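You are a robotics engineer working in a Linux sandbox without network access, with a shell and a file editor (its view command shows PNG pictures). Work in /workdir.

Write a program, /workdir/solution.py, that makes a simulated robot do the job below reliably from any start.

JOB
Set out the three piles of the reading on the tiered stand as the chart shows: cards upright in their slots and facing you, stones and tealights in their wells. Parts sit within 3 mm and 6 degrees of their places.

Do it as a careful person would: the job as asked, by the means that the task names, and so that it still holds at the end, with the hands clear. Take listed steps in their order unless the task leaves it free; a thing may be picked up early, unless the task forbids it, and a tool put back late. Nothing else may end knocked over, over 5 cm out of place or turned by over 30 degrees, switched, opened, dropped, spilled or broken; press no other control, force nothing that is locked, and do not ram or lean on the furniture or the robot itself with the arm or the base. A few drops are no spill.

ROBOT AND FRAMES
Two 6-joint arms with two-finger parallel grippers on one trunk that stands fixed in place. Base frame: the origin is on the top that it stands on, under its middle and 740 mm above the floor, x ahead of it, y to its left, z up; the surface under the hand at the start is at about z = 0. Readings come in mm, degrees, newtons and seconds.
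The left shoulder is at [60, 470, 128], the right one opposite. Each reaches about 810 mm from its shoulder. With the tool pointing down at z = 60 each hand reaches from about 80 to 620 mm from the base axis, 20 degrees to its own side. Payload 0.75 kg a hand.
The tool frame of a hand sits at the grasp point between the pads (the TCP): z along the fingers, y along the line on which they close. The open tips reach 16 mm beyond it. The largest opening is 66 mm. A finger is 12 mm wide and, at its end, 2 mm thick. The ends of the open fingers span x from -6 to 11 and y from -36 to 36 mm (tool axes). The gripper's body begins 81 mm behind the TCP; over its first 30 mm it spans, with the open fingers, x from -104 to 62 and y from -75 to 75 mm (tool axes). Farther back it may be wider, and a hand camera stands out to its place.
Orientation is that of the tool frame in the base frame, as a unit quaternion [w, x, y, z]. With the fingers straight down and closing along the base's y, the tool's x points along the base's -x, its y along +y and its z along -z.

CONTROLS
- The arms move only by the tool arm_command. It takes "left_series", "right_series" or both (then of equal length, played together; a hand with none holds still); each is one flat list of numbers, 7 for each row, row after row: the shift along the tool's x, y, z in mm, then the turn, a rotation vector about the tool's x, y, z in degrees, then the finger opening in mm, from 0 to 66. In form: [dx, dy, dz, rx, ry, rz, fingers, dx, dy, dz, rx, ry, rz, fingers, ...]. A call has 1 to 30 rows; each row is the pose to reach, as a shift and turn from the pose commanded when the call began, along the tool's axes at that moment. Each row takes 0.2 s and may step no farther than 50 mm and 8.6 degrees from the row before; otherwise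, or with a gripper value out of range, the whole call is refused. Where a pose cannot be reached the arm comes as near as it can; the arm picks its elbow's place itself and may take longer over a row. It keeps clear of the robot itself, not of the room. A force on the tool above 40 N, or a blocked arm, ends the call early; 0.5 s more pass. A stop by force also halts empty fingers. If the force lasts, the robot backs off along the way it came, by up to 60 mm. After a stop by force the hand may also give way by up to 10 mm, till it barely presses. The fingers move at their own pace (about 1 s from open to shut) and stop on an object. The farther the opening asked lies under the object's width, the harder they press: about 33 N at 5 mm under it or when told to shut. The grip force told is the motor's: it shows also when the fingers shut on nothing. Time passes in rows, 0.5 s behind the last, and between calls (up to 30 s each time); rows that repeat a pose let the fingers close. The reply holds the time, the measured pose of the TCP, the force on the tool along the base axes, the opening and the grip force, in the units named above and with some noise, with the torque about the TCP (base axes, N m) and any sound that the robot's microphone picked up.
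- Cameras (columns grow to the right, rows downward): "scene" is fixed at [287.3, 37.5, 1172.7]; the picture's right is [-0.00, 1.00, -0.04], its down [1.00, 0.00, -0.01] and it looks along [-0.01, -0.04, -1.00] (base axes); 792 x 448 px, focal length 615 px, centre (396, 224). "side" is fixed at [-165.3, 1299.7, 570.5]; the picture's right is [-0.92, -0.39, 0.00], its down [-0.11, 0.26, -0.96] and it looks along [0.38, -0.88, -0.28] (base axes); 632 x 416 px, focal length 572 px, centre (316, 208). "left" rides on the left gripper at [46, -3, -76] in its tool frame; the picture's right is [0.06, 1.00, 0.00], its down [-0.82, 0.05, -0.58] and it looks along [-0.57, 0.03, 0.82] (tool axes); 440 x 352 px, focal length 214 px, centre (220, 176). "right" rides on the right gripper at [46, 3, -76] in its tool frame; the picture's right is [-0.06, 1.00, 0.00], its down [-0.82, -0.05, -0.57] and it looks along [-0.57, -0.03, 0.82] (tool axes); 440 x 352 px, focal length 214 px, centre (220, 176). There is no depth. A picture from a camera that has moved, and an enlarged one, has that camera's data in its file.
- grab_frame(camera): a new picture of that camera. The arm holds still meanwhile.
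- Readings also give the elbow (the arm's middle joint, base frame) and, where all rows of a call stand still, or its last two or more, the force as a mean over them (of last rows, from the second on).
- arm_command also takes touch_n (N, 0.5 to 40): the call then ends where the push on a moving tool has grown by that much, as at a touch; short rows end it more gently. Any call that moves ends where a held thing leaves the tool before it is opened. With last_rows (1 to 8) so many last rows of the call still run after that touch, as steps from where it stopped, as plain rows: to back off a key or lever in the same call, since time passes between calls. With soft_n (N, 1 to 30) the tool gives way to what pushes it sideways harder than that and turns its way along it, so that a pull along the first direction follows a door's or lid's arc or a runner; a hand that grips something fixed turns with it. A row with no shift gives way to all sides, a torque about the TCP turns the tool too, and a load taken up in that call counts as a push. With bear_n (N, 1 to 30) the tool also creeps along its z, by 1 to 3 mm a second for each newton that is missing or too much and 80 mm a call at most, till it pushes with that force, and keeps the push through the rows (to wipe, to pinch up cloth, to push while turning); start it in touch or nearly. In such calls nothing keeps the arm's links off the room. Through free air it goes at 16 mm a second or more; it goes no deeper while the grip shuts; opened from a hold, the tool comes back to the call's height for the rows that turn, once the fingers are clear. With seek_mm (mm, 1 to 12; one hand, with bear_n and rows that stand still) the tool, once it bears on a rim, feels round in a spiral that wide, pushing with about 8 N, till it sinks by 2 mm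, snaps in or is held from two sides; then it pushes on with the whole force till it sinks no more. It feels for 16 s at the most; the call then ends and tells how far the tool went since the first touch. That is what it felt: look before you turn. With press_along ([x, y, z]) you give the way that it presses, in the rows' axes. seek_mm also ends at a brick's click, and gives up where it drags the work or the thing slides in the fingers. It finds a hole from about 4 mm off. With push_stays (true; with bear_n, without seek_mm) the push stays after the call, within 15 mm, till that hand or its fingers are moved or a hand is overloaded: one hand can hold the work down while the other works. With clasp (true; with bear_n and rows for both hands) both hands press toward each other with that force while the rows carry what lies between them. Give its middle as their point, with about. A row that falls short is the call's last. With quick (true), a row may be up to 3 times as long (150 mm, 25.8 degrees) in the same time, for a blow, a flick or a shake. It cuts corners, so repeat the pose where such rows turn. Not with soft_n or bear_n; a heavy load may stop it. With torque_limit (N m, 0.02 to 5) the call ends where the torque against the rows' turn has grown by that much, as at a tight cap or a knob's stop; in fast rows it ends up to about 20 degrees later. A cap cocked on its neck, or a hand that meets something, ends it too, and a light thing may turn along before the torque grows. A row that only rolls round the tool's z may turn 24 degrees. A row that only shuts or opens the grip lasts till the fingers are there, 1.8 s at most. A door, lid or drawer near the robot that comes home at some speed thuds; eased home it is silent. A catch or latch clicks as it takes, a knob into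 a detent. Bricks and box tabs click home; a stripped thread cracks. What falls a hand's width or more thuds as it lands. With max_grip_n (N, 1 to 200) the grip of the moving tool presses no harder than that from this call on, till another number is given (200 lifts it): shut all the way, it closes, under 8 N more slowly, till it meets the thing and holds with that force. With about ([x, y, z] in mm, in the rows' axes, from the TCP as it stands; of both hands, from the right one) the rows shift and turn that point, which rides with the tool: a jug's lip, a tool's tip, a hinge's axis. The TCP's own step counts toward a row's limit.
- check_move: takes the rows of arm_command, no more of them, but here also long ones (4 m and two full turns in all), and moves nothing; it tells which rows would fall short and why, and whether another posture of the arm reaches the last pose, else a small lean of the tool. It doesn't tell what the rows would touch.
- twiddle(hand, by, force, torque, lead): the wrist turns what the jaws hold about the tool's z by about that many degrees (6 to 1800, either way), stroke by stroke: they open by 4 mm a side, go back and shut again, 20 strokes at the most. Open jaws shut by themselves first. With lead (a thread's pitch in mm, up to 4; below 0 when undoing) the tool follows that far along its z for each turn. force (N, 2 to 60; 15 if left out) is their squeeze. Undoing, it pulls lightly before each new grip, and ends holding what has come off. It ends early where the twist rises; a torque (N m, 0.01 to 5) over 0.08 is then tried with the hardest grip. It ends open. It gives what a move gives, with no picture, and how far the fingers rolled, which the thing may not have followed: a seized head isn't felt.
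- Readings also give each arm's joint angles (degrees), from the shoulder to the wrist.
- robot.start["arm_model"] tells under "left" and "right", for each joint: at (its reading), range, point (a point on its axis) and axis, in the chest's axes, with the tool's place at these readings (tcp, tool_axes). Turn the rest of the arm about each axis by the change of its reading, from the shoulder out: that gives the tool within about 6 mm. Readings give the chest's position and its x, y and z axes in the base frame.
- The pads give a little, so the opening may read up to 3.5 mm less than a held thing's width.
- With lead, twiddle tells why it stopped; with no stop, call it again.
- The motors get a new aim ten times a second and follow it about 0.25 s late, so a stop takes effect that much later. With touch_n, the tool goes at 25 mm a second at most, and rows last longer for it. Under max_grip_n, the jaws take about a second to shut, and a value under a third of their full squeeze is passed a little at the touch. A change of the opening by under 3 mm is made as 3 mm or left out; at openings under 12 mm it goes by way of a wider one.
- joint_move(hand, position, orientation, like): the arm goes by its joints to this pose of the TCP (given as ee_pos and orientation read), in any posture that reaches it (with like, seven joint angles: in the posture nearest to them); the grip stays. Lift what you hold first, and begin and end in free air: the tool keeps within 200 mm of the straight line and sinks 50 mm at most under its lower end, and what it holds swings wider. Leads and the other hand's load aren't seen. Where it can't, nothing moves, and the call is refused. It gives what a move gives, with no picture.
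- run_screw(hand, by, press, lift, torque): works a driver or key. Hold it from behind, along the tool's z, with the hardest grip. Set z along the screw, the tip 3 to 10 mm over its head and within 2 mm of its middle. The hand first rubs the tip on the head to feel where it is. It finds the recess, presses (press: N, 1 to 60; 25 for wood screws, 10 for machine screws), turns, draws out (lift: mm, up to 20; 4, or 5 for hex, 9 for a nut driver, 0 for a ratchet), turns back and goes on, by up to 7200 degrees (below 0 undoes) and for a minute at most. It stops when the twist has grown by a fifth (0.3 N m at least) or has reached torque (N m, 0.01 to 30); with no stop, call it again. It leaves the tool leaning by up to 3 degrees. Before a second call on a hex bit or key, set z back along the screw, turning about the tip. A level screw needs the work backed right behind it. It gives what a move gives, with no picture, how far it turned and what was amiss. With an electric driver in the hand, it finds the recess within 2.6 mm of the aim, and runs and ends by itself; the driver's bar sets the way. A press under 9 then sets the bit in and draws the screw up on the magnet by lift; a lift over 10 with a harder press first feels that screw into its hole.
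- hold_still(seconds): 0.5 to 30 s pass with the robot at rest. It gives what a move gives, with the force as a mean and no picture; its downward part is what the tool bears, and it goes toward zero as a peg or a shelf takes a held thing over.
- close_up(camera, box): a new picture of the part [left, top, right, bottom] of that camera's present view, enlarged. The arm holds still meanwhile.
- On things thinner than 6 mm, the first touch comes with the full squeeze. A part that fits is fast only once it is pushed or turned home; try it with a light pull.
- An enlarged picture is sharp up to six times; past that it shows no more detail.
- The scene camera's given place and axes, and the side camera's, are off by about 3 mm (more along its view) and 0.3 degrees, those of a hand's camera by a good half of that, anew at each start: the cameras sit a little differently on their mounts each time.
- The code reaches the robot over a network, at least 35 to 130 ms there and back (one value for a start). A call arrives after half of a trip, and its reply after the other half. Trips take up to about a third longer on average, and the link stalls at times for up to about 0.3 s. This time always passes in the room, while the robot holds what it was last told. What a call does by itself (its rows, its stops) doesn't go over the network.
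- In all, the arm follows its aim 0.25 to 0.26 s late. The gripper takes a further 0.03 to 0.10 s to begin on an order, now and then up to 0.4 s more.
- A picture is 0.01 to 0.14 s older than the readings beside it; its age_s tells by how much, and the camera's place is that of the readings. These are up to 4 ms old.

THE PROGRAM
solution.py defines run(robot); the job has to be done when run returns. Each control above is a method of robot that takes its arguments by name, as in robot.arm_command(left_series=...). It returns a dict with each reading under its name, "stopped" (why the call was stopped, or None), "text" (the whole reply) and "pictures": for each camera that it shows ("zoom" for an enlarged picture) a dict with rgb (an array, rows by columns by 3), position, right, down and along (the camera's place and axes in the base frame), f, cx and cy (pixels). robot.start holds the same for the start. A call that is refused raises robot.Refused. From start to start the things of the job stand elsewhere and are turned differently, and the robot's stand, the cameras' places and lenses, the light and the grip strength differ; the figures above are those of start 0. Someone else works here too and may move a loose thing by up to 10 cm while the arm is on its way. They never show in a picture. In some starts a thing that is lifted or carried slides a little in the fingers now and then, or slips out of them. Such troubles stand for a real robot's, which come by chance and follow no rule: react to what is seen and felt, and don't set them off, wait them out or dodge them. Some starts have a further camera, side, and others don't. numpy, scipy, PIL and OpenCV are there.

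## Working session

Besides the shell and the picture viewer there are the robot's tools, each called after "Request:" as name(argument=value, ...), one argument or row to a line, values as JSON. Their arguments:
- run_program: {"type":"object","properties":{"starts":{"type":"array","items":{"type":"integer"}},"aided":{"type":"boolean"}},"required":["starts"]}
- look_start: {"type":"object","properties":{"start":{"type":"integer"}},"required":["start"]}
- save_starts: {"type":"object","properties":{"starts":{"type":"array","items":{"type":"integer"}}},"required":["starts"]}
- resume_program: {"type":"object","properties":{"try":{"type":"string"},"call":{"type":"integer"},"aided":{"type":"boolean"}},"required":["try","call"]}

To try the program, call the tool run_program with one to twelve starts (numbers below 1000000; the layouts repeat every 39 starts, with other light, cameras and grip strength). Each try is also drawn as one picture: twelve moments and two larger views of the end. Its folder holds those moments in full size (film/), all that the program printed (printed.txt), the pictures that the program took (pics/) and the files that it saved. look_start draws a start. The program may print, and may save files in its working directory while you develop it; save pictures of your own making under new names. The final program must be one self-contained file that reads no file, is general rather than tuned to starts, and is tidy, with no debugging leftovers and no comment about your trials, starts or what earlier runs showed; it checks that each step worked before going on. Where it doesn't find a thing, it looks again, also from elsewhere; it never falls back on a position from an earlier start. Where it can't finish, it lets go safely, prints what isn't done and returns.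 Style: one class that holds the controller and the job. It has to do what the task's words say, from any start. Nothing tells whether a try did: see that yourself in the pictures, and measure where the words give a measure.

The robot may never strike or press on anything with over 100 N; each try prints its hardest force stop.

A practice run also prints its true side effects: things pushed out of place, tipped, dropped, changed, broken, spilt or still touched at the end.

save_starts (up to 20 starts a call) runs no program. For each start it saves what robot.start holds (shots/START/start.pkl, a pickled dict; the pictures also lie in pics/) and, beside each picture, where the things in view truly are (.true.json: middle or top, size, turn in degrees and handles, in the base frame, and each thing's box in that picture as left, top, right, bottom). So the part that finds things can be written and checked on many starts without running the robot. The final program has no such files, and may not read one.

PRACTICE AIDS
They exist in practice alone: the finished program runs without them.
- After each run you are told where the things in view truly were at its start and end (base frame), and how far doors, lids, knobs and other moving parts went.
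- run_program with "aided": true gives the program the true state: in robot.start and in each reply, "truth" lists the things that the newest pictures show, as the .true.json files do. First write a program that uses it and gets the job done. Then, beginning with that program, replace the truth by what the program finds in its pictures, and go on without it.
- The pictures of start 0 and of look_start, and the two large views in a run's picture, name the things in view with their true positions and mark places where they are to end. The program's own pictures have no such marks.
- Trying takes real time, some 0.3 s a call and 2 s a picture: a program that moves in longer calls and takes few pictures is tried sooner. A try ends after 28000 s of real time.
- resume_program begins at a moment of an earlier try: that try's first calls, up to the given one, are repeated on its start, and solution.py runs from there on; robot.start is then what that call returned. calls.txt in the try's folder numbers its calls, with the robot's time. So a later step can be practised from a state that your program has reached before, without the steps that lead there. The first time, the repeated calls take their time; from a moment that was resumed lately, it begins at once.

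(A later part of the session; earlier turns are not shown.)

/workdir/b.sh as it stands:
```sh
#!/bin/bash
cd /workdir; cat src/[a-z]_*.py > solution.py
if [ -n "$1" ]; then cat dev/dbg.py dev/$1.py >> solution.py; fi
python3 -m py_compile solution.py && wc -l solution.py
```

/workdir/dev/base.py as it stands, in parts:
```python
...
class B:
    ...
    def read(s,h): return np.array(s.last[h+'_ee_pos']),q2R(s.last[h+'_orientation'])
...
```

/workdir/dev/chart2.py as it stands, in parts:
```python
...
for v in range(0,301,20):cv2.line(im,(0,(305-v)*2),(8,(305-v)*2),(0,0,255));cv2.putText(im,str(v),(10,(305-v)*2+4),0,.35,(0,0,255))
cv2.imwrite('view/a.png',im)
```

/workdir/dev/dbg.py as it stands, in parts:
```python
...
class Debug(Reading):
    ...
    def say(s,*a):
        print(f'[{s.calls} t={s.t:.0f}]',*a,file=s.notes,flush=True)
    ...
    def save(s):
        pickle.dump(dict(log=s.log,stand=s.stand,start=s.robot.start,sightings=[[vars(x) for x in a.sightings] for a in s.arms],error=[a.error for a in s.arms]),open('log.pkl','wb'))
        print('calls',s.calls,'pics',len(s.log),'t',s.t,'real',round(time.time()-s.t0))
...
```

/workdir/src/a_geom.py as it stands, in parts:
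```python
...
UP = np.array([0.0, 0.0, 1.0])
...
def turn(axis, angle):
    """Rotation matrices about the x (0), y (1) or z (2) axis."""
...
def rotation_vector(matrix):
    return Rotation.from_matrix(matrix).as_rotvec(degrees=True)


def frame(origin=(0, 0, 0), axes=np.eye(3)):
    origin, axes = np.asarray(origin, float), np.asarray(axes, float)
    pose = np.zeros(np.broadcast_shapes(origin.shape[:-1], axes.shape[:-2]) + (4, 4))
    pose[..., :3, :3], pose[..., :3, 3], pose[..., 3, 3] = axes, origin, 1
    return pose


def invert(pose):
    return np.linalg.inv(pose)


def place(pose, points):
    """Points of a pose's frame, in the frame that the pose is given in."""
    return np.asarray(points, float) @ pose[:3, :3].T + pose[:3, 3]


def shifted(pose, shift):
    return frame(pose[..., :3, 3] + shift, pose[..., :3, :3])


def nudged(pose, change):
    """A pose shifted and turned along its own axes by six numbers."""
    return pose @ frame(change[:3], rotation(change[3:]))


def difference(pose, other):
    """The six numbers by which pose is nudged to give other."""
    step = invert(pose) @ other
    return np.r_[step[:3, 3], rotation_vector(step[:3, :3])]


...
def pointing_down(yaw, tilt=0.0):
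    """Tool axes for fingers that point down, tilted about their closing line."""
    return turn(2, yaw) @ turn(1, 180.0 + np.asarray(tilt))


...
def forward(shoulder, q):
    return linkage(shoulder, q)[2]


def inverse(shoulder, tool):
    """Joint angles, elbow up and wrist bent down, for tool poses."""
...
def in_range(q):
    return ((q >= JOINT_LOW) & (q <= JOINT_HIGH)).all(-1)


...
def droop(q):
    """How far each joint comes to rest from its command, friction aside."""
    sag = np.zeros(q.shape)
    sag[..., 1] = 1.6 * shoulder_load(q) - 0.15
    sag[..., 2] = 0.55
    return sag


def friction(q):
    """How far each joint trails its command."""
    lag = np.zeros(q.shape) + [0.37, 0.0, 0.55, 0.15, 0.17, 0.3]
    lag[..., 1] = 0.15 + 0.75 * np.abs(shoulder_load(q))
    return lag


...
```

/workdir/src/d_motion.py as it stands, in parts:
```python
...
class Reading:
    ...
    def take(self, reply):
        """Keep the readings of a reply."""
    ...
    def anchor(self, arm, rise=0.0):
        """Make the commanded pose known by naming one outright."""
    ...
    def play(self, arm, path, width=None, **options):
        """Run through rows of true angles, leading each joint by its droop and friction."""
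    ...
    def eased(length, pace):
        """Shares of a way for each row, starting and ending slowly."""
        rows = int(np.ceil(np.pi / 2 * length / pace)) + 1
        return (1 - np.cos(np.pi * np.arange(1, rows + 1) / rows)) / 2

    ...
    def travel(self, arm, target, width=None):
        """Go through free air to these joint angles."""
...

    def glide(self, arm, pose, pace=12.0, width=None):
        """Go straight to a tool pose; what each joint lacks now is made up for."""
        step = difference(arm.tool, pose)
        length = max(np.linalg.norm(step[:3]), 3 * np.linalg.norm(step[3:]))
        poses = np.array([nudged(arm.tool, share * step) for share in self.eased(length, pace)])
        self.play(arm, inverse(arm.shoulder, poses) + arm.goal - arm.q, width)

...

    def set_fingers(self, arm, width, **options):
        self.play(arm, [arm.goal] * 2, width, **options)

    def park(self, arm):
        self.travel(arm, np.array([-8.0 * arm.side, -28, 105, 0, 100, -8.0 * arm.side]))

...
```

```bash
cd /workdir; cat runs/008_start7/notes.txt; grep -v down runs/008_start22/notes.txt; sed -n 1,12p runs/008_start7/calls.txt | cut -c1-200
```

```text
[6 t=9] [285.94  -1.73]
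[22 t=44] left [ 0.08 -0.07 -0.15 -1.06  0.27 -1.05 -2.2  -0.9  -1.92  1.79 -0.77  1.7  -0.09 -0.04 -0.06  0.1 ]
[22 t=44]    [-49.11  16.83  54.27 -14.52 106.04 -51.53] [ 0.59  0.53 -0.2   0.07 -0.06 -0.06] [ 0.77  0.93 -1.22  0.16 -0.37 -0.64]
[22 t=44]    [-57.72  21.53  56.11   1.41 106.5   23.54] [ 0.59  1.11  0.16  0.11 -0.17 -0.08] [-0.29  1.84  0.16  0.97 -0.75 -0.69]
[22 t=44]    [ -38.59  -10.22  104.69  -20.75   71.74 -112.88] [-2.18 -1.93 -0.66 -0.39  0.43  0.14] [ 0.22  0.07 -0.33 -1.08  0.72  0.84]
[22 t=44]    [-41.23  -7.6  117.46 -53.1   46.57 -99.1 ] [-1.03 -1.41  0.05 -0.36  0.14 -0.1 ] [-0.87  0.25  0.22 -1.72 -0.2  -0.63]
[22 t=44]    [-57.    12.94  75.58 -11.15  73.64  35.87] [-0.51 -0.52 -0.05 -0.03  0.08  0.16] [ 0.17 -1.03  0.19 -0.2  -0.05  1.1 ]
[22 t=44]    [-81.39  10.95  79.32  26.34  86.64 -80.94] [ 0.23  1.64  1.    0.43 -0.03 -0.08] [-0.13 -0.49  0.36  1.65  0.37 -0.71]
[22 t=44]    [-40.    23.29  62.73 -20.01 108.1  -10.26] [-0.69 -1.05 -0.53 -0.19  0.15  0.12] [-0.17 -1.15  0.26 -0.85  0.78  1.17]
[23 t=49] travel [-0.13  0.21  0.18  0.28  0.05 -0.19] [ -61.9     3.47   82.85  -12.1    71.7  -112.73]
[24 t=51] glide [ 0.1  -0.    0.09 -0.19  0.05  0.2 ] [-0.    0.46 -0.53]
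[26 t=53] trim True 2 [ 0.12 -0.04  0.13 -0.21 -0.05  0.24] [-0.06  0.24 -0.27]
[27 t=54]    down 4 [ 1.6  -1.71 -2.92] [-0.04 -0.11 -0.37 -0.08  0.23  0.15]
[28 t=56]    down 4 [ 0.29 -0.32 -2.4 ] [-0.07 -0.07 -0.17 -0.06  0.1   0.05]
[29 t=57]    down 8 [-0.91  0.45 -9.92] [-0.09 -0.39  0.04  0.05 -0.27 -0.09]
[30 t=59]    down 12 [  0.88   0.29 -11.22] [-0.19 -0.29  0.02  0.05 -0.25 -0.04]
[31 t=59]    sight [ 0.62 -0.68  0.53] [ 1.67 -1.9  -0.07 -0.35 -0.27 -0.06]
[32 t=61] travel [ 0.1   0.36 -0.1   0.03  0.11  0.16] [-51.13   1.54  85.28 -16.03  73.84 -77.94]
[33 t=63] glide [-0.04 -0.12  0.32  0.23 -0.23 -0.24] [ 0.02  0.76 -1.03]
[36 t=66] trim True 3 [-0.24 -0.36  0.43  0.38 -0.46 -0.35] [0.02 0.28 0.2 ]
[37 t=68]    down 4 [ 0.53 -0.38 -2.82] [ 0.11 -0.07 -0.35 -0.04  0.12 -0.39]
[38 t=69]    down 4 [ 0.24  0.12 -3.82] [ 0.11 -0.06 -0.33 -0.09  0.11 -0.13]
[39 t=70]    down 8 [-1.07 -0.78 -7.91] [ 0.11 -0.39  0.16  0.1  -0.4  -0.18]
[40 t=72]    down 12 [  1.06   0.28 -12.47] [ 0.1  -0.18 -0.26  0.01  0.13 -0.12]
[41 t=72]    sight [ 0.   -0.06 -0.27] [-0.06 -1.54 -1.01 -0.42 -0.01  0.06]
[42 t=75] travel [ 0.07  0.35 -0.31  0.01  0.49  0.1 ] [-56.53  -2.09  89.64 -14.21  71.74 -34.75]
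[43 t=77] glide [-0.23 -0.06  0.34  0.17 -0.4  -0.07] [-0.92 -0.41 -1.42]
[50 t=86] trim False 7 [ 0.25 -0.21  0.02 -0.69  0.03  0.07] [-1.08 -0.9   2.39]
[51 t=87]    down 4 [-0.07  1.   -5.82] [ 0.01 -0.08 -0.37 -0.06  0.03  0.17]
[52 t=88]    down 4 [-1.28 -0.38 -4.52] [ 0.27 -0.1  -0.39 -0.23  0.04  0.37]
[53 t=90]    down 8 [-0.5  -0.93 -7.29] [ 0.24 -0.2  -0.19 -0.01 -0.08  0.08]
[54 t=92]    down 12 [  1.27  -0.33 -11.92] [ 0.24 -0.27 -0.08 -0.17  0.    0.41]
[55 t=92]    sight [0.14 0.42 0.38] [ 0.99  1.85  1.11  0.41 -0.14 -0.21]
[56 t=94] travel [ 0.11  0.42 -0.51 -0.01  0.62 -0.15] [-48.63   1.66  85.18 -16.85  74.53  13.16]
[57 t=96] glide [-0.02 -0.19  0.77  0.23 -0.6  -0.01] [-0.07  1.31 -3.07]
[64 t=104] trim False 7 [-0.27  0.06 -0.22  0.35 -0.22 -0.54] [ 0.97 -1.65  0.87]
[65 t=106]    down 4 [-2.4   1.33 -6.8 ] [ 0.17 -0.29 -0.2  -0.08 -0.06  0.24]
[66 t=107]    down 4 [-0.04 -0.12 -3.75] [ 0.11 -0.18 -0.36  0.06  0.1  -0.03]
[67 t=108]    down 8 [ 0.18 -0.12 -7.7 ] [ 0.11 -0.2  -0.27  0.04  0.05  0.01]
[68 t=110]    down 12 [  0.33  -0.03 -11.46] [ 0.12 -0.12 -0.3  -0.01  0.12  0.08]
[69 t=110]    sight [-0.24  0.18 -0.  ] [ 0.24  0.97  0.39  0.23 -0.02 -0.24]
[86 t=150] right [-0.98 -0.41  0.13  0.85  0.57 -2.16 -8.46  0.97 -2.46  1.63 -0.12  2.14 -0.02  0.13  0.05  0.22]
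[86 t=150]    [ 48.72  16.25  55.14  14.71 105.98  51.27] [ 0.36  0.19 -0.51  0.04 -0.12 -0.09] [-1.19  0.28 -1.07  0.53 -0.34 -0.46]
[86 t=150]    [ 58.27  21.34  56.72  -1.25 106.58 -20.91] [-0.62  0.38  0.07  0.04  0.15  0.02] [ 0.06  0.78 -0.13  0.38  0.85  0.14]
[86 t=150]    [ 38.2   -9.82 104.23  21.27  71.88 115.08] [-0.34 -3.96 -2.33 -0.83  0.17 -0.22] [-0.06  0.01 -0.24 -1.58  1.04 -1.19]
[86 t=150]    [ 41.05  -6.71 116.07  52.82  47.34 102.22] [-0.59 -1.67 -0.13 -0.39  0.2   0.07] [ 0.57  0.07  0.54 -1.47  1.29  0.6 ]
[86 t=150]    [ 57.05  13.14  75.19  11.48  73.87 -33.1 ] [-1.23  0.31  0.45  0.11  0.13  0.25] [-0.17  0.06  0.39  0.68 -0.08  1.1 ]
[86 t=150]    [ 81.71  10.62  79.23 -26.24  86.44  83.45] [-1.32  0.09  0.68  0.15  0.18  0.18] [ 0.21 -0.95  0.1   0.96 -0.19  1.51]
[86 t=150]    [ 40.53  23.62  61.86  19.99 108.48  13.64] [ 2.32 -2.23 -2.05 -0.59 -0.41 -0.31] [ 0.07 -0.25 -0.15 -1.9  -1.72 -2.5 ]
[87 t=154] travel [-0.04  0.34  0.09 -0.    0.2  -0.03] [55.25 -2.11 89.52 14.66 72.19 79.01]
[88 t=155] glide [ 0.29 -0.14  0.03 -0.16 -0.12  0.13] [-1.43  0.73  0.86]
[89 t=156] trim True 1 [ 0.28 -0.18  0.14 -0.38 -0.16  0.5 ] [-0.35 -0.09  0.2 ]
[90 t=158]    down 4 [ 0.76  0.08 -2.42] [-0.18 -0.11 -0.04  0.13 -0.13 -0.03]
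[91 t=159]    down 4 [-0.59  0.27 -5.19] [-0.22 -0.02 -0.43  0.01  0.26  0.27]
[92 t=161]    down 8 [-0.48  0.24 -8.48] [-0.28 -0.27 -0.13  0.05 -0.04  0.15]
[93 t=162]    down 12 [  0.3    0.16 -10.79] [-0.27 -0.28  0.12  0.08 -0.26  0.07]
[94 t=162]    sight [-0.03  0.36  0.28] [ 0.65  2.2   1.21  0.53 -0.19 -0.02]
[95 t=166] travel [ 0.32  0.01  0.14 -0.31  0.01  0.16] [55.84  6.35 79.07 14.29 73.97 16.6 ]
[96 t=168] glide [-0.51  0.01 -0.06  0.3   0.3  -0.14] [ 2.37 -2.02  0.21]
[103 t=177] trim False 7 [-0.69 -0.14  0.41  0.87  0.42 -1.04] [-0.71 -3.59 -1.31]
[104 t=178]    down 4 [ 1.84  2.51 -0.69] [ 0.11  0.19 -0.26  0.16 -0.05  0.08]
[105 t=179]    down 4 [ 1.18  0.73 -3.34] [ 0.21  0.12 -0.12  0.07  0.03  0.23]
[106 t=181]    down 8 [ -1.63  -0.63 -10.7 ] [ 0.21 -0.07 -0.27 -0.11 -0.08  0.24]
[107 t=182]    down 12 [  0.46   0.18 -12.59] [ 0.23 -0.13 -0.31 -0.11  0.04  0.15]
[108 t=182]    sight [ 0.65  0.38 -0.04] [ 1.79 -0.7  -0.57 -0.31 -0.22 -0.22]
[109 t=186] travel [-0.1   0.18 -0.05 -0.26  0.18 -0.12] [51.73  4.73 81.17 15.76 74.56 76.07]
[110 t=188] glide [ 0.09  0.02 -0.13  0.17  0.31  0.18] [-1.49  0.36  0.51]
[117 t=196] trim False 7 [ 0.21 -0.28  0.71 -0.27 -0.58  0.08] [-0.66 -0.67 -2.  ]
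[118 t=198]    down 4 [ 0.84  0.48 -3.63] [-0.14 -0.08 -0.37  0.16  0.25 -0.06]
[119 t=199]    down 4 [-1.24  0.02 -3.24] [-0.09 -0.07 -0.26 -0.09 -0.02  0.25]
[120 t=200]    down 8 [ 0.96  0.36 -8.23] [-0.12 -0.17 -0.16  0.06  0.06  0.05]
[121 t=202]    down 12 [  0.13  -1.1  -12.53] [-0.17 -0.02 -0.4   0.31  0.17 -0.46]
[122 t=202]    sight [-0.25 -0.37 -0.18] [-0.24 -1.45 -0.72 -0.31  0.05 -0.1 ]
[123 t=206] travel [-0.23  0.25 -0.24 -0.29  0.31  0.06] [51.65 -1.63 88.98 15.9  73.19  3.51]
[124 t=208] glide [ 0.4  -0.03  0.29  0.07 -0.17  0.1 ] [-2.95  1.18 -1.39]
[131 t=217] trim False 7 [ 0.23  0.12 -0.32 -0.63  0.02  0.18] [1.74 0.15 0.36]
[132 t=218]    down 4 [-2.27 -0.77 -7.53] [-0.18 -0.07 -0.39  0.01  0.12  0.26]
[133 t=219]    down 4 [ 0.44  0.09 -2.67] [-0.19 -0.01 -0.22  0.1   0.01  0.18]
[134 t=221]    down 8 [-0.16 -0.34 -8.32] [-0.21 -0.09 -0.12  0.17 -0.15  0.09]
[135 t=223]    down 12 [  0.16   0.54 -12.77] [-0.23 -0.06 -0.37  0.09  0.23  0.15]
[136 t=223]    sight [-0.27 -0.37  0.12] [-0.51  0.93  0.78  0.37 -0.02  0.17]
[6 t=5] [294.95 -99.36]
[22 t=42] left [ 0.82 -0.42  0.41 -2.98 -2.6  -3.82 -2.46  2.64 -0.81  0.6   0.86  0.59  0.14 -0.24 -0.2  -0.15]
[22 t=42]    [-49.77  20.57  52.88 -20.51  95.5  -50.25] [ 1.17  0.67 -0.49  0.04 -0.13  0.01] [-0.05  0.75 -1.04  0.09 -0.53  0.06]
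[22 t=42]    [-59.49  28.25  45.83  -2.22 102.83  24.44] [ 1.77  0.69 -0.09  0.13 -0.25 -0.18] [ 0.9   0.91 -1.22  1.   -0.7  -0.95]
[22 t=42]    [ -50.35    4.76   87.87  -15.91   72.54 -121.65] [-3.84  0.63  0.89  0.05  0.81  0.2 ] [ 0.62  1.28 -0.23 -0.26  1.47  1.09]
[22 t=42]    [ -52.62    7.25   99.61  -45.35   43.17 -108.93] [-0.5  -0.42 -0.13 -0.08  0.14 -0.12] [ 0.3  -0.41 -0.46 -0.88 -0.17 -1.08]
[22 t=42]    [-62.88  37.03  37.21  -7.05  89.46  30.53] [-1.3   0.43 -0.45  0.04  0.14  0.23] [-0.46  0.43 -0.8   0.53  0.08  1.51]
[22 t=42]    [-83.3   35.76  40.31  28.82 102.35 -72.83] [-1.23  2.68  2.11  0.77  0.07 -0.05] [-2.07 -1.9   1.58  2.1   0.74 -0.46]
[22 t=42]    [-42.65  27.04  60.   -26.52 100.42  -6.32] [-0.85 -1.86 -0.81 -0.41  0.17  0.29] [ 0.1  -1.08  1.49 -1.51  0.31  2.09]
[23 t=46] travel [-0.02  0.09 -0.29  0.09  0.02  0.11] [ -66.78   24.86   52.23   -9.75   79.86 -119.43]
[24 t=48] glide [-0.16 -0.    0.82  0.34 -0.36 -0.29] [-0.78  0.84 -5.05]
[31 t=56] trim False 7 [-0.19 -0.2   0.68  0.11 -0.48 -0.21] [-1.48  0.17 -1.99]
[36 t=62]    sight [ 0.21 -0.6  -0.34] [ 0.8  -2.78 -1.42 -0.62 -0.18  0.02]
[37 t=64] travel [ 0.17  0.16 -0.09 -0.06  0.01 -0.13] [-58.24  20.16  59.74 -13.11  78.76 -86.76]
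[38 t=66] glide [-0.35 -0.07  0.41  0.35 -0.06 -0.25] [-2.46  0.07 -2.22]
[44 t=73] trim True 6 [ 0.44 -0.15  0.4  -0.81 -0.24  0.64] [0.22 0.25 0.08]
[49 t=78]    sight [ 0.2  -0.3   0.09] [ 0.87 -1.55 -0.53 -0.36 -0.25  0.12]
[50 t=82] travel [-0.04  0.01  0.28  0.21 -0.02 -0.2 ] [-62.83  16.78  64.84 -11.47  76.12 -42.48]
[51 t=83] glide [-0.1   0.15  0.08 -0.42 -0.04  0.22] [-1.97 -1.08 -1.53]
[58 t=92] trim True 7 [-0.07 -0.2   0.39  0.06 -0.24 -0.14] [-0.61  0.52 -0.47]
[63 t=97]    sight [0.45 0.28 0.38] [ 1.08  1.09  0.79  0.23 -0.12 -0.11]
[64 t=100] travel [-0.01 -0.05  0.59  0.24 -0.3   0.1 ] [-56.22  19.73  60.36 -13.85  79.04   3.86]
[65 t=102] glide [ 0.08  0.37 -0.56 -0.02  0.68 -0.31] [ 0.42  0.2  -0.57]
[72 t=110] trim False 7 [ 0.15 -0.22  0.15 -0.19 -0.69  0.21] [ 2.35 -2.12  2.64]
[77 t=116]    sight [-0.3   0.75 -0.16] [-1.3   0.2  -0.43 -0.16  0.19  0.19]
[94 t=154] right [-0.69 -0.57  0.48  1.87  0.38 -1.68  6.83  0.54 -1.33  1.15 -1.85  0.26  0.1  -0.08 -0.08  0.24]
[94 t=154]    [ 37.64   2.36  73.77  14.48 104.02  39.19] [-1.67 -0.59 -0.4  -0.23  0.12 -0.01] [-2.13  1.41 -0.13 -0.75  0.6  -0.09]
[94 t=154]    [ 49.81   3.37  82.35  -2.65  97.79 -29.42] [-0.32  0.75  0.04  0.11  0.15  0.06] [ 0.8   0.98 -0.25  0.97  0.52  0.4 ]
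[94 t=154]    [ 20.98 -19.61 113.46  23.02  79.21  98.47] [ 3.6  -2.04 -0.33 -0.3  -0.37 -0.82] [-0.01  0.21  0.65  0.51  0.21 -3.41]
[94 t=154]    [ 24.58 -17.4  126.45  53.02  59.66  90.48] [ 1.13 -2.3  -0.23 -0.43 -0.2   0.26] [ 0.44 -1.08  0.11 -2.06  1.14  1.9 ]
[94 t=154]    [ 48.26  -2.03  94.76  13.41  72.03 -43.69] [ 0.69  0.29 -0.05  0.05 -0.09 -0.11] [ 0.14  0.08  0.06  0.39 -0.18 -0.66]
[94 t=154]    [ 79.73  -7.68 101.66 -27.42  82.06  83.1 ] [-2.1  -0.38  0.69  0.09  0.28  0.19] [-0.12 -1.25 -0.07  0.74  0.22  1.52]
[94 t=154]    [ 37.45  18.93  69.22   9.79 113.77   9.95] [ 1.53 -0.44 -0.87 -0.15 -0.28 -0.14] [ 0.13  0.03 -0.08 -0.07 -1.08 -1.13]
[95 t=158] travel [ 0.02  0.21  0.06 -0.07  0.24  0.12] [ 44.31 -16.85 104.92  18.27  74.65  67.88]
[96 t=160] glide [ 0.21 -0.25  0.22 -0.09 -0.33 -0.11] [-0.81  0.35  0.26]
[97 t=161] trim True 1 [ 0.17 -0.22  0.23 -0.19 -0.32  0.24] [0.18 0.08 0.01]
[102 t=167]    sight [-0.3  -0.08  0.54] [-0.37 -0.91  0.12 -0.24  0.11 -0.19]
[103 t=170] travel [ 0.32 -0.    0.34 -0.25 -0.17  0.27] [46.4  -8.99 97.26 17.67 73.83  6.35]
[104 t=172] glide [-0.59  0.26 -0.32  0.27  0.34 -0.17] [ 2.86 -1.19  0.27]
[111 t=180] trim False 7 [-0.44  0.14  0.18  0.22  0.29 -0.54] [ 0.08 -2.6  -2.38]
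[116 t=186]    sight [-0.7   0.26  0.03] [-1.3   1.21  0.51  0.27  0.07  0.2 ]
[117 t=190] travel [-0.18  0.21 -0.23 -0.04  0.55 -0.34] [41.19 -9.56 97.85 19.18 75.45 64.94]
[118 t=191] glide [ 0.25 -0.17  0.57 -0.18 -0.66  0.31] [-0.83  0.29 -2.1 ]
[125 t=200] trim False 7 [-0.11 -0.29  0.57  0.19 -0.36 -0.17] [-0.66 -0.64 -1.01]
[130 t=205]    sight [-0.38 -0.04 -0.07] [-0.8  -2.28 -1.17 -0.64  0.15 -0.06]
[131 t=210] travel [-0.23  0.14  0.11 -0.47  0.05  0.38] [ 39.76 -15.52 103.67  19.56  76.06  -8.48]
[132 t=211] glide [ 0.45 -0.18  0.37  0.32 -0.15 -0.37] [-3.49  1.66 -0.7 ]
[139 t=219] trim False 7 [-1.1  -0.06  0.42  1.37 -0.18 -1.6 ] [0.98 0.33 0.36]
[144 t=225]    sight [ 0.93 -0.2  -0.22] [ 2.21 -1.06 -0.64 -0.24 -0.19 -0.35]
1 1.1 s joint_move
2 2.1 s joint_move
3 5.9 s arm_command
4 8.6 s arm_command
5 8.7 s grab_frame
6 12.3 s arm_command
7 12.4 s grab_frame
8 16.7 s arm_command
9 16.8 s grab_frame
10 23.5 s arm_command
11 24.8 s arm_command
12 24.9 s grab_frame
```

View /workdir/runs/008_start7/film.png

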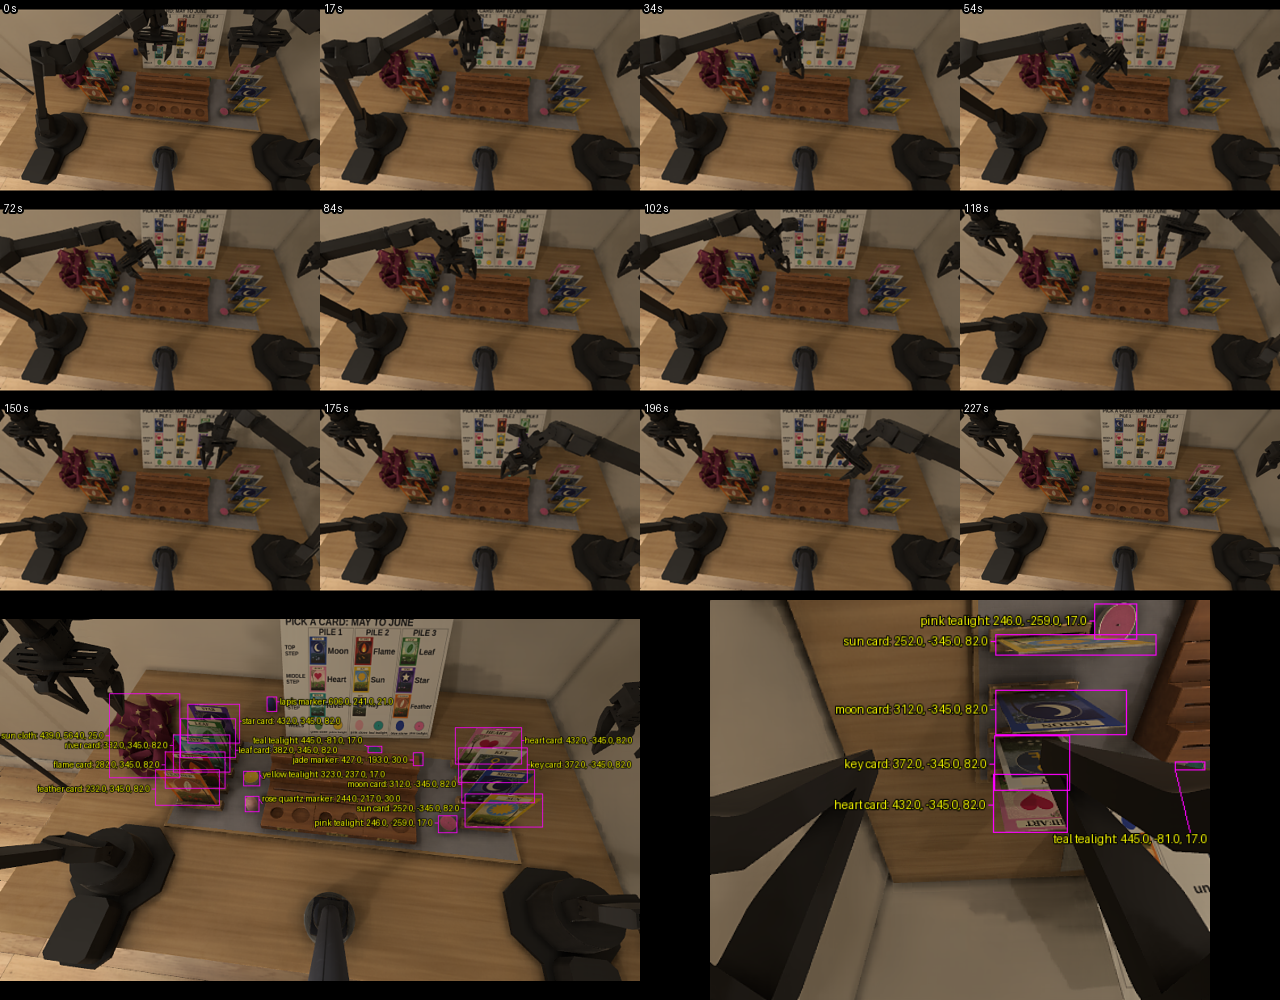

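```bash
cd /workdir; cat > dev/e2.py <<'E'
def run(robot):
    j=Debug(robot);D=[]
    rng=np.random.default_rng(3)
    def jq(a):
        x=a.joints;s=-a.side;return np.array([s*x[0],x[1],x[3],s*x[4],x[5],s*x[6]])
    try:
        j.stand=frame((291,0,0))
        for a in j.arms: j.anchor(a,30)
        for a in j.arms: j.park(a)
        for a in j.arms:
          for rep in range(3):
            pose=frame((rng.uniform(230,370),a.side*rng.uniform(-60,120),240),turn(0,-25.*a.side)@pointing_down(rng.choice([-90,90])))
            q=inverse(a.shoulder,shifted(pose,30*UP))
            if not in_range(q): continue
            j.travel(a,q); j.glide(a,pose)
            qc=inverse(a.base,a.command)
            D.append((a.name,qc.copy(),jq(a),a.read_q,a.read,True))
            # staircase on all joints, raw commands
            for d in [1]*6+[-1]*10+[1]*4:
                qn=qc+d*np.array([.15,.2,.25,.12,.12,.15])*([1,-1,1,1,1,1] if rep%2 else 1)
                rows=[[*difference(a.command,forward(a.base,qc+(qn-qc)*s)),66] for s in(.5,1)]
                j.take(robot.arm_command(**{a.name+'_series':np.ravel(rows).tolist()}));qc=qn;a.command=forward(a.base,qc)
                D.append((a.name,qc.copy(),jq(a),a.read_q,a.read,False))
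            a.goal=a.q
          j.park(a)
    finally: j.save(); pickle.dump(D,open('D.pkl','wb'))
E
./b.sh e2
```

```text
931 solution.py
```

Request:
run_program(
  starts=[7],
)

```text
start 7: the program ran to its end; ended at 158 s after 118 calls; force stops 0; side effects: none; picture: runs/009_start7/film.png
truly, at the start (base frame, mm): moon card middle [312.0, -345.0, 82.0], turned -90.0 degrees; flame card middle [282.0, 345.0, 82.0], turned -90.0 degrees; leaf card middle [382.0, 345.0, 82.0], turned -90.0 degrees; heart card middle [432.0, -345.0, 82.0], turned -90.0 degrees; sun card middle [252.0, -345.0, 82.0], turned -90.0 degrees; star card middle [432.0, 345.0, 82.0], turned -90.0 degrees; river card middle [332.0, 345.0, 82.0], turned -90.0 degrees; key card middle [372.0, -345.0, 82.0], turned -90.0 degrees; feather card middle [232.0, 345.0, 82.0], turned -90.0 degrees; jade marker middle [427.0, -193.0, 30.0], turned 179.0 degrees; yellow tealight middle [323.0, 237.0, 17.0], turned 90.0 degrees; rose quartz marker middle [244.0, 217.0, 30.0], turned -27.0 degrees; teal tealight middle [445.0, -81.0, 17.0], turned 22.0 degrees; lapis marker middle [606.0, 241.0, 21.0], turned -14.0 degrees; pink tealight middle [246.0, -259.0, 17.0], turned -90.0 degrees; tiered stand middle [291.0, 0.0, 46.0], turned -90.0 degrees
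truly, at the end (base frame, mm): moon card middle [312.0, -345.0, 82.0], turned -90.0 degrees; flame card middle [282.0, 345.0, 82.0], turned -90.0 degrees; leaf card middle [382.0, 345.0, 82.0], turned -90.0 degrees; heart card middle [432.0, -345.0, 82.0], turned -90.0 degrees; sun card middle [252.0, -345.0, 82.0], turned -90.0 degrees; star card middle [432.0, 345.0, 82.0], turned -90.0 degrees; river card middle [332.0, 345.0, 82.0], turned -90.0 degrees; key card middle [372.0, -345.0, 82.0], turned -90.0 degrees; feather card middle [232.0, 345.0, 82.0], turned -90.0 degrees; jade marker middle [427.0, -193.0, 30.0], turned 179.0 degrees; yellow tealight middle [323.0, 237.0, 17.0], turned 90.0 degrees; rose quartz marker middle [244.0, 217.0, 30.0], turned -27.0 degrees; teal tealight middle [445.0, -81.0, 17.0], turned 22.0 degrees; lapis marker middle [606.0, 241.0, 21.0], turned -14.0 degrees; pink tealight middle [246.0, -259.0, 17.0], turned -90.0 degrees; sun cloth middle [439.0, 564.0, 25.0], its own corners [[325.0, 579.0, 54.0], [368.0, 530.0, 1.0], [599.0, 545.0, 15.0], [464.0, 706.0, 12.0]], 31% lying open
calls 119 pics 0 t 157.6 real 88
```

```bash
cd /workdir; python3 - <<'E'
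import pickle,numpy as np,cv2
exec(open('src/a_geom.py').read())
D=pickle.load(open('runs/009_start7/D.pkl','rb'))
G=[]
for d in D:
    if d[5]:G.append([])
    G[-1].append(d)
im=np.full((230*len(G),6*260,3),255,'u1')
for g,gr in enumerate(G):
    C=np.array([d[1] for d in gr]);Q=np.array([d[2] for d in gr]);K=np.array([d[3] for d in gr])
    for j in range(6):
        c0=C[:,j].mean();f=lambda i,v:(int(j*260+10+i*12),int(g*230+115-(v-c0-[0,.8,.55,0,0,0][j])*60))
        for arr,col in((C[:,j]+droop(Q)[:,j],(0,0,0)),(Q[:,j],(0,0,255)),(K[:,j],(255,120,0))):
            cv2.polylines(im,[np.array([f(i,v) for i,v in enumerate(arr)])],False,col,1,16)
        cv2.rectangle(im,(j*260,g*230),(j*260+260,g*230+230),(180,180,180));cv2.putText(im,f'{gr[0][0]} q{j} {Q[0,j]:.0f}',(j*260+5,g*230+15),0,.45,(0,0,0))
        for v in np.arange(-1.5,1.6,.5):cv2.line(im,(j*260,int(g*230+115+v*60)),(j*260+6,int(g*230+115+v*60)),(0,0,0))
cv2.imwrite('view/a.png',im)
E
```

```text
(no output)
```

View /workdir/view/a.png

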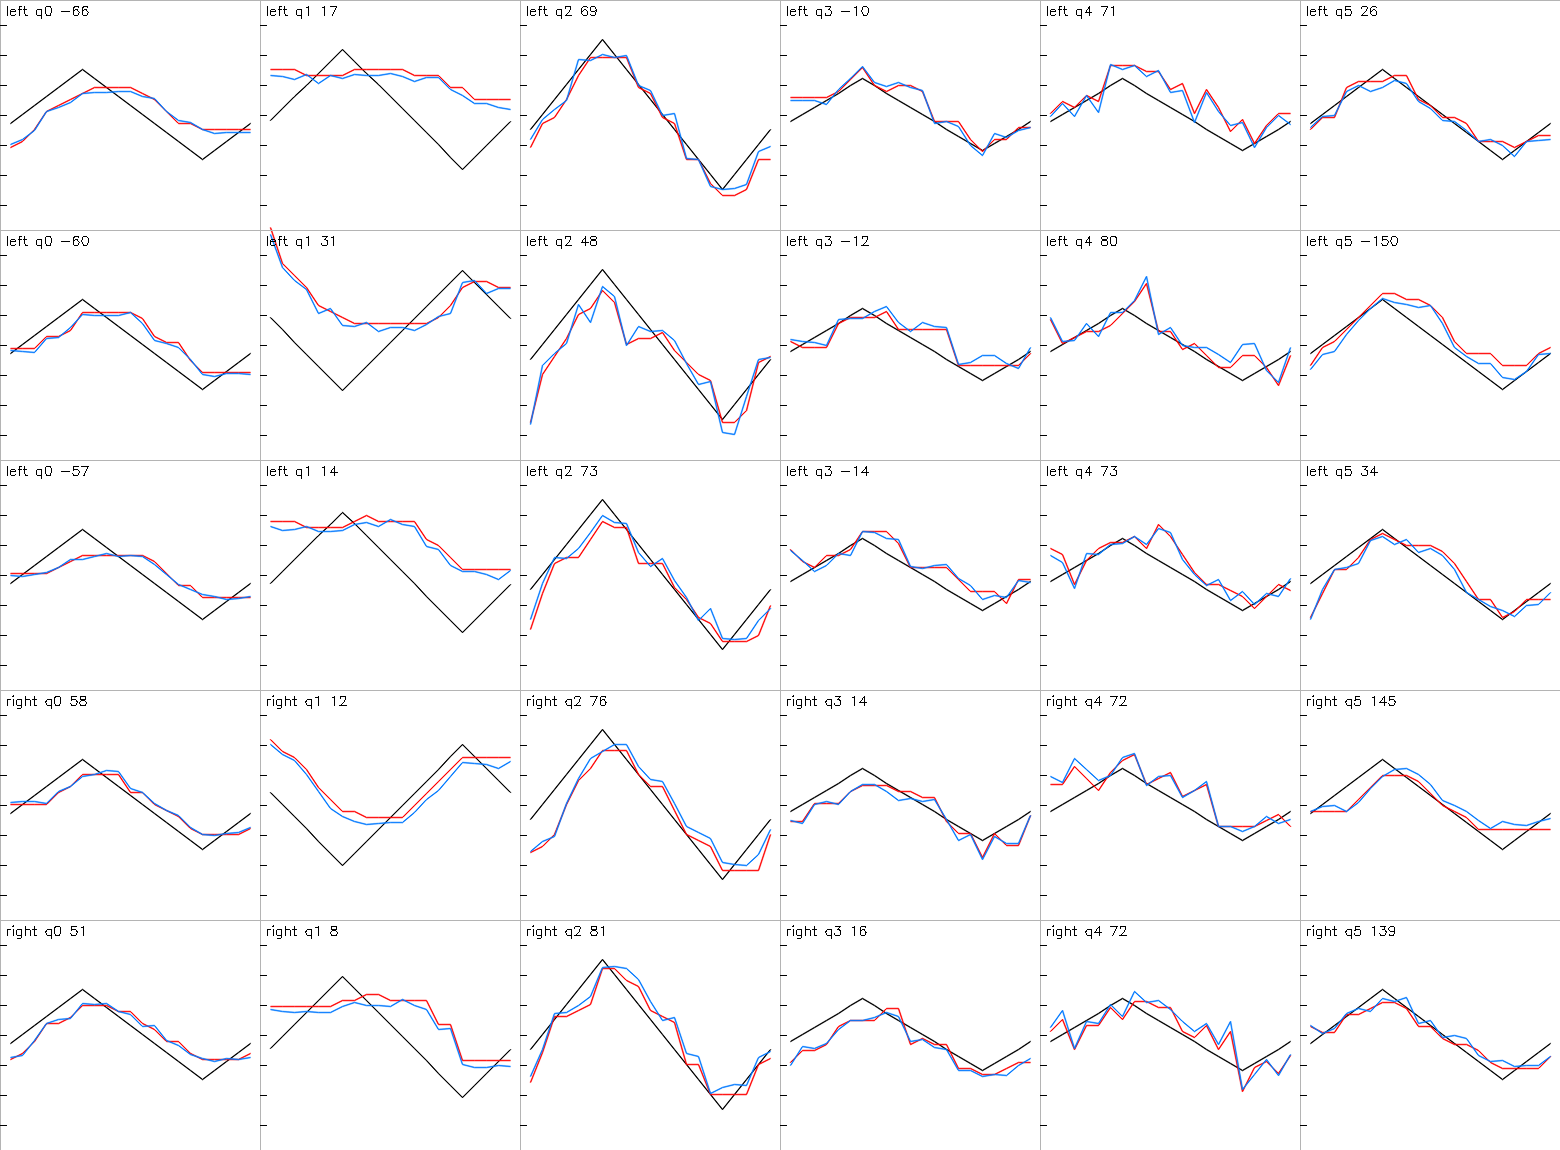

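```bash
cd /workdir; python3 - <<'E'
import re
s=open('src/d_motion.py').read()
a=s.index('    def glide(');b=s.index('    def set_fingers(')
s=s[:a]+'''    def line(self, arm, start, end, pace):
        """Rows of joint angles for a straight way between two tool poses."""
        step = difference(start, end)
        length = max(np.linalg.norm(step[:3]), 3 * np.linalg.norm(step[3:]))
        return inverse(arm.shoulder, np.array([nudged(start, share * step)
                                               for share in self.eased(length, pace)]))

    def glide(self, arm, pose, pace=14.0, width=None):
        """Go straight to a tool pose."""
        self.play(arm, self.line(arm, forward(arm.shoulder, arm.goal), pose, pace), width)

    def shift(self, arm, step, pace=5.0):
        """Go straight on by a step from where the tool is, keeping its trim."""
        path = self.line(arm, arm.tool, shifted(arm.tool, step), pace)
        self.play(arm, path + arm.goal - arm.q)

    def trim(self, arm, pose, point=(0, 0, 0), within=0.5):
        """Bring a point of the tool's frame plumb over where it is in that tool pose.

        The big joints stick and jump, so this is left to the wrist.
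        """
        target = place(pose, point)

        def misses(q):
            tool = forward(arm.shoulder, q)
            return np.r_[(place(tool, point) - target)[:2] / within,
                         rotation_vector(tool[:3, :3] @ pose[:3, :3].T)[2] / 0.8]

        for _ in range(6):
            miss = misses(arm.q)
            if np.linalg.norm(miss) < 1:
                break
            slopes = np.transpose([misses(arm.q + d) - miss for d in 0.01 * np.eye(6)[3:]]) / 0.01
            step = np.linalg.solve(slopes.T @ slopes + 0.05 * np.eye(3), -slopes.T @ miss)
            step = np.r_[0, 0, 0, np.clip(0.85 * step, -2, 2)]
            self.play(arm, [arm.goal + share * step for share in (0.5, 1)])
        return within * np.linalg.norm(misses(arm.q)[:2])

'''+s[b:]
open('src/d_motion.py','w').write(s)
s=open('src/a_geom.py').read()
s=s.replace("[0.37, 0.0, 0.55, 0.15, 0.17, 0.3]","[0.3, 0.0, 0.38, 0.11, 0.11, 0.18]")
open('src/a_geom.py','w').write(s)
E
cat > dev/e3.py <<'E'
def run(robot):
    j=Debug(robot)
    rng=np.random.default_rng(3)
    try:
        j.stand=frame((291,0,0))
        for a in j.arms: j.anchor(a,30)
        for a in j.arms: j.park(a)
        for a in j.arms:
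          for rep in range(9):
            pose=frame((rng.uniform(230,370),a.side*rng.uniform(-100,120),220),turn(0,-rng.uniform(15,40)*a.side)@pointing_down(rng.choice([-90,90])))
            q=inverse(a.shoulder,shifted(pose,30*UP))
            if not in_range(q): continue
            pt=place(invert(pose),pose[:3,3]-120*UP)
            e=lambda:place(a.tool,pt)-place(pose,pt)
            j.travel(a,q); j.glide(a,pose); o=[e(),a.q-inverse(a.shoulder,pose)]
            c=j.calls; j.trim(a,pose,pt); o+=[j.calls-c,e()]
            mode=rep%3
            for d in(8,8):
              if mode==0: j.shift(a,-d*UP,5)
              elif mode==1: j.shift(a,-d*UP,2)
              else:
                f=lambda q:np.r_[place(forward(a.shoulder,q),pt),rotation_vector(forward(a.shoulder,q)[:3,:3]@pose[:3,:3].T)[2]]
                I=[1,3,4,5];S=np.transpose([f(a.q+x)-f(a.q) for x in .01*np.eye(6)[I]])/.01;st=np.zeros(6);st[I]=np.linalg.solve(S,[0,0,-d,0])
                j.play(a,[a.goal+s*st for s in j.eased(d,4)])
              o+=[e()]
            j.say(mode,*o)
          j.park(a)
    finally: j.save()
E
./b.sh e3
```

```text
940 solution.py
```

Request:
run_program(
  starts=[7],
)

```text
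start 7: the program ran to its end; ended at 247 s after 137 calls; force stops 0; side effects: none; picture: runs/010_start7/film.png
truly, at the start (base frame, mm): moon card middle [312.0, -345.0, 82.0], turned -90.0 degrees; flame card middle [282.0, 345.0, 82.0], turned -90.0 degrees; leaf card middle [382.0, 345.0, 82.0], turned -90.0 degrees; heart card middle [432.0, -345.0, 82.0], turned -90.0 degrees; sun card middle [252.0, -345.0, 82.0], turned -90.0 degrees; star card middle [432.0, 345.0, 82.0], turned -90.0 degrees; river card middle [332.0, 345.0, 82.0], turned -90.0 degrees; key card middle [372.0, -345.0, 82.0], turned -90.0 degrees; feather card middle [232.0, 345.0, 82.0], turned -90.0 degrees; jade marker middle [427.0, -193.0, 30.0], turned 179.0 degrees; yellow tealight middle [323.0, 237.0, 17.0], turned 90.0 degrees; rose quartz marker middle [244.0, 217.0, 30.0], turned -27.0 degrees; teal tealight middle [445.0, -81.0, 17.0], turned 22.0 degrees; lapis marker middle [606.0, 241.0, 21.0], turned -14.0 degrees; pink tealight middle [246.0, -259.0, 17.0], turned -90.0 degrees; tiered stand middle [291.0, 0.0, 46.0], turned -90.0 degrees
truly, at the end (base frame, mm): moon card middle [312.0, -345.0, 82.0], turned -90.0 degrees; flame card middle [282.0, 345.0, 82.0], turned -90.0 degrees; leaf card middle [382.0, 345.0, 82.0], turned -90.0 degrees; heart card middle [432.0, -345.0, 82.0], turned -90.0 degrees; sun card middle [252.0, -345.0, 82.0], turned -90.0 degrees; star card middle [432.0, 345.0, 82.0], turned -90.0 degrees; river card middle [332.0, 345.0, 82.0], turned -90.0 degrees; key card middle [372.0, -345.0, 82.0], turned -90.0 degrees; feather card middle [232.0, 345.0, 82.0], turned -90.0 degrees; jade marker middle [427.0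, -193.0, 30.0], turned 179.0 degrees; yellow tealight middle [323.0, 237.0, 17.0], turned 90.0 degrees; rose quartz marker middle [244.0, 217.0, 30.0], turned -27.0 degrees; teal tealight middle [445.0, -81.0, 17.0], turned 22.0 degrees; lapis marker middle [606.0, 241.0, 21.0], turned -14.0 degrees; pink tealight middle [246.0, -259.0, 17.0], turned -90.0 degrees; sun cloth middle [439.0, 564.0, 25.0], its own corners [[325.0, 579.0, 54.0], [368.0, 530.0, 1.0], [599.0, 545.0, 15.0], [464.0, 706.0, 12.0]], 31% lying open
calls 138 pics 0 t 246.8 real 136
```

```bash
cd /workdir; cat runs/010_start7/notes.txt
```

```text
[11 t=20] 0 [-0.19  1.68 -2.4 ] [-0.05  0.13  0.09  0.22  0.21  0.04] 2 [-0.25 -0.2  -3.8 ] [ -0.29  -0.46 -11.  ] [ -0.26  -1.33 -16.4 ]
[15 t=28] 1 [-0.1  -0.15 -2.5 ] [-0.06  0.19  0.16  0.04 -0.19  0.15] 0 [-0.1  -0.15 -2.5 ] [-0.53  0.65 -9.5 ] [ -0.72   1.65 -17.99]
[22 t=43] 2 [ 1.09  1.31 -2.5 ] [ 0.07  0.3  -0.01  0.18  0.11  0.22] 2 [ 0.15 -0.07 -3.1 ] [ 2.22  0.1  -9.59] [  2.1    1.06 -18.23]
[32 t=55] 0 [-0.34  0.61 -3.  ] [ 0.05  0.25  0.12 -0.11  0.02  0.13] 6 [-0.68  0.14 -1.8 ] [ 0.28 -1.59 -9.7 ] [  1.41  -1.55 -18.3 ]
[42 t=70] 1 [ 0.14  2.01 -3.2 ] [ 0.08  0.19  0.25  0.16 -0.01  0.03] 6 [-0.56  1.48 -2.5 ] [ 1.5  -0.36 -9.2 ] [  1.23  -0.49 -18.5 ]
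[53 t=91] 1 [-0.92  0.58 -0.89] [-0.04  0.38 -0.56  0.13  0.71 -0.17] 6 [-0.3   0.68 -5.4 ] [ 1.55 -1.9  -9.5 ] [  2.29  -1.91 -16.4 ]
[59 t=106] 2 [ 0.16  0.78 -0.5 ] [ 0.13  0.14 -0.13 -0.11  0.28  0.21] 1 [-0.04  0.48 -1.3 ] [ 0.05  0.07 -9.39] [ -1.24   1.1  -19.  ]
[66 t=121] 0 [ 1.17  0.81 -1.3 ] [ 0.13  0.27 -0.15 -0.29 -0.18  0.39] 2 [ 0.08  0.07 -2.  ] [ 1.28  0.14 -9.  ] [  0.45  -0.79 -18.  ]
[73 t=132] 1 [-0.13  0.65 -3.  ] [ 0.09  0.42 -0.18 -0.05  0.04 -0.18] 3 [ 0.3  -0.15 -2.8 ] [ 0.93  0.35 -9.4 ] [  1.14   0.68 -17.6 ]
[84 t=152] 2 [ 1.07 -1.17 -1.6 ] [-0.23  0.14  0.09  0.07  0.03 -0.21] 6 [-0.46 -0.41 -3.79] [ 0.12  1.56 -8.79] [  0.14   0.73 -17.93]
[94 t=164] 0 [ 1.31 -2.57 -3.39] [-0.21  0.57 -0.33 -0.29  0.48  0.4 ] 6 [-0.22  0.29 -5.29] [  1.32   0.46 -11.4 ] [  1.8    0.66 -17.8 ]
[104 t=179] 1 [-3.63  0.07 -3.4 ] [ 0.25  0.18  0.19  0.06  0.16 -0.05] 6 [ 0.04  0.46 -2.29] [  1.15   1.57 -10.89] [  1.31   2.35 -17.69]
[110 t=194] 2 [-0.6  -0.46 -2.  ] [ 0.09  0.37 -0.28 -0.14  0.32  0.44] 1 [ 0.2   0.21 -1.5 ] [ -1.61  -1.2  -13.37] [ -1.27  -0.4  -19.44]
[116 t=208] 0 [ 0.49 -1.14 -1.7 ] [-0.07  0.16  0.05 -0.14  0.03  0.35] 1 [-0.18 -0.44 -3.9 ] [  0.52   0.36 -10.2 ] [  0.05   0.23 -17.7 ]
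[126 t=222] 1 [-1.9  -0.36 -2.7 ] [ 0.18  0.26 -0.02 -0.1   0.21  0.12] 6 [-0.77  0.24 -1.6 ] [ 1.57  2.57 -7.59] [  0.6    1.82 -16.9 ]
[137 t=242] 2 [ 1.57 -1.59 -2.29] [-0.05  0.3  -0.11 -0.49  0.13  0.39] 6 [-1.37 -0.29 -5.39] [ -1.09  -0.02 -12.17] [ -0.34  -0.32 -19.73]
```

```bash
cd /workdir; cat > dev/e4.py <<'E'
def run(robot):
    j=Debug(robot)
    rng=np.random.default_rng(4)
    def jq(a):
        x=a.joints;s=-a.side;return np.array([s*x[0],x[1],x[3],s*x[4],x[5],s*x[6]])
    try:
        j.stand=frame((291,0,0))
        a=j.arms[0]; j.anchor(a,30)
        for rep in range(3):
            pose=frame((rng.uniform(230,370),a.side*rng.uniform(-50,120),220),turn(0,-rng.uniform(25,40)*a.side)@pointing_down(rng.choice([-90,90])))
            q=inverse(a.shoulder,shifted(pose,30*UP))
            if not in_range(q): continue
            j.travel(a,q); j.glide(a,pose); q0=jq(a); p0=a.read
            def rep_(t): j.say('%-8s'%t,inverse(a.base,a.command)+droop(q0)-q0,jq(a)-q0,a.read[:3,3]-p0[:3,3],rotation_vector(a.read[:3,:3]@p0[:3,:3].T))
            rep_('arrive')
            if rep>0:
                a.goal=q0.copy();a.lean[:]=0;j.play(a,[a.goal]);rep_('relax')
            j.take(robot.hold_still(seconds=1));rep_('hold')
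            j.play(a,[a.goal]);rep_('zero')
            qc=inverse(a.base,a.command)
            for k,d in [(4,.15)]*4+[(4,-.15)]*5+[(3,.15)]*3+[(3,-.15)]*4:
                qn=qc+d*np.eye(6)[k]
                rows=[[*difference(a.command,forward(a.base,qc+(qn-qc)*s)),66] for s in(.5,1)]
                j.take(robot.arm_command(left_series=np.ravel(rows).tolist()));qc=qn;a.command=forward(a.base,qc);rep_(f'q{k}')
            j.say(j.last['text'])
    finally: j.save()
E
./b.sh e4
```

```text
938 solution.py
```

Request:
run_program(
  starts=[7],
)

```text
start 7: the program ran to its end; ended at 80 s after 64 calls; force stops 0; side effects: none; picture: runs/011_start7/film.png
truly, at the start (base frame, mm): moon card middle [312.0, -345.0, 82.0], turned -90.0 degrees; flame card middle [282.0, 345.0, 82.0], turned -90.0 degrees; leaf card middle [382.0, 345.0, 82.0], turned -90.0 degrees; heart card middle [432.0, -345.0, 82.0], turned -90.0 degrees; sun card middle [252.0, -345.0, 82.0], turned -90.0 degrees; star card middle [432.0, 345.0, 82.0], turned -90.0 degrees; river card middle [332.0, 345.0, 82.0], turned -90.0 degrees; key card middle [372.0, -345.0, 82.0], turned -90.0 degrees; feather card middle [232.0, 345.0, 82.0], turned -90.0 degrees; jade marker middle [427.0, -193.0, 30.0], turned 179.0 degrees; yellow tealight middle [323.0, 237.0, 17.0], turned 90.0 degrees; rose quartz marker middle [244.0, 217.0, 30.0], turned -27.0 degrees; teal tealight middle [445.0, -81.0, 17.0], turned 22.0 degrees; lapis marker middle [606.0, 241.0, 21.0], turned -14.0 degrees; pink tealight middle [246.0, -259.0, 17.0], turned -90.0 degrees; tiered stand middle [291.0, 0.0, 46.0], turned -90.0 degrees
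truly, at the end (base frame, mm): moon card middle [312.0, -345.0, 82.0], turned -90.0 degrees; flame card middle [282.0, 345.0, 82.0], turned -90.0 degrees; leaf card middle [382.0, 345.0, 82.0], turned -90.0 degrees; heart card middle [432.0, -345.0, 82.0], turned -90.0 degrees; sun card middle [252.0, -345.0, 82.0], turned -90.0 degrees; star card middle [432.0, 345.0, 82.0], turned -90.0 degrees; river card middle [332.0, 345.0, 82.0], turned -90.0 degrees; key card middle [372.0, -345.0, 82.0], turned -90.0 degrees; feather card middle [232.0, 345.0, 82.0], turned -90.0 degrees; jade marker middle [427.0, -193.0, 30.0], turned 179.0 degrees; yellow tealight middle [323.0, 237.0, 17.0], turned 90.0 degrees; rose quartz marker middle [244.0, 217.0, 30.0], turned -27.0 degrees; teal tealight middle [445.0, -81.0, 17.0], turned 22.0 degrees; lapis marker middle [606.0, 241.0, 21.0], turned -14.0 degrees; pink tealight middle [246.0, -259.0, 17.0], turned -90.0 degrees; tiered stand middle [291.0, 0.0, 46.0], turned -90.0 degrees
calls 65 pics 0 t 79.8 real 46
```

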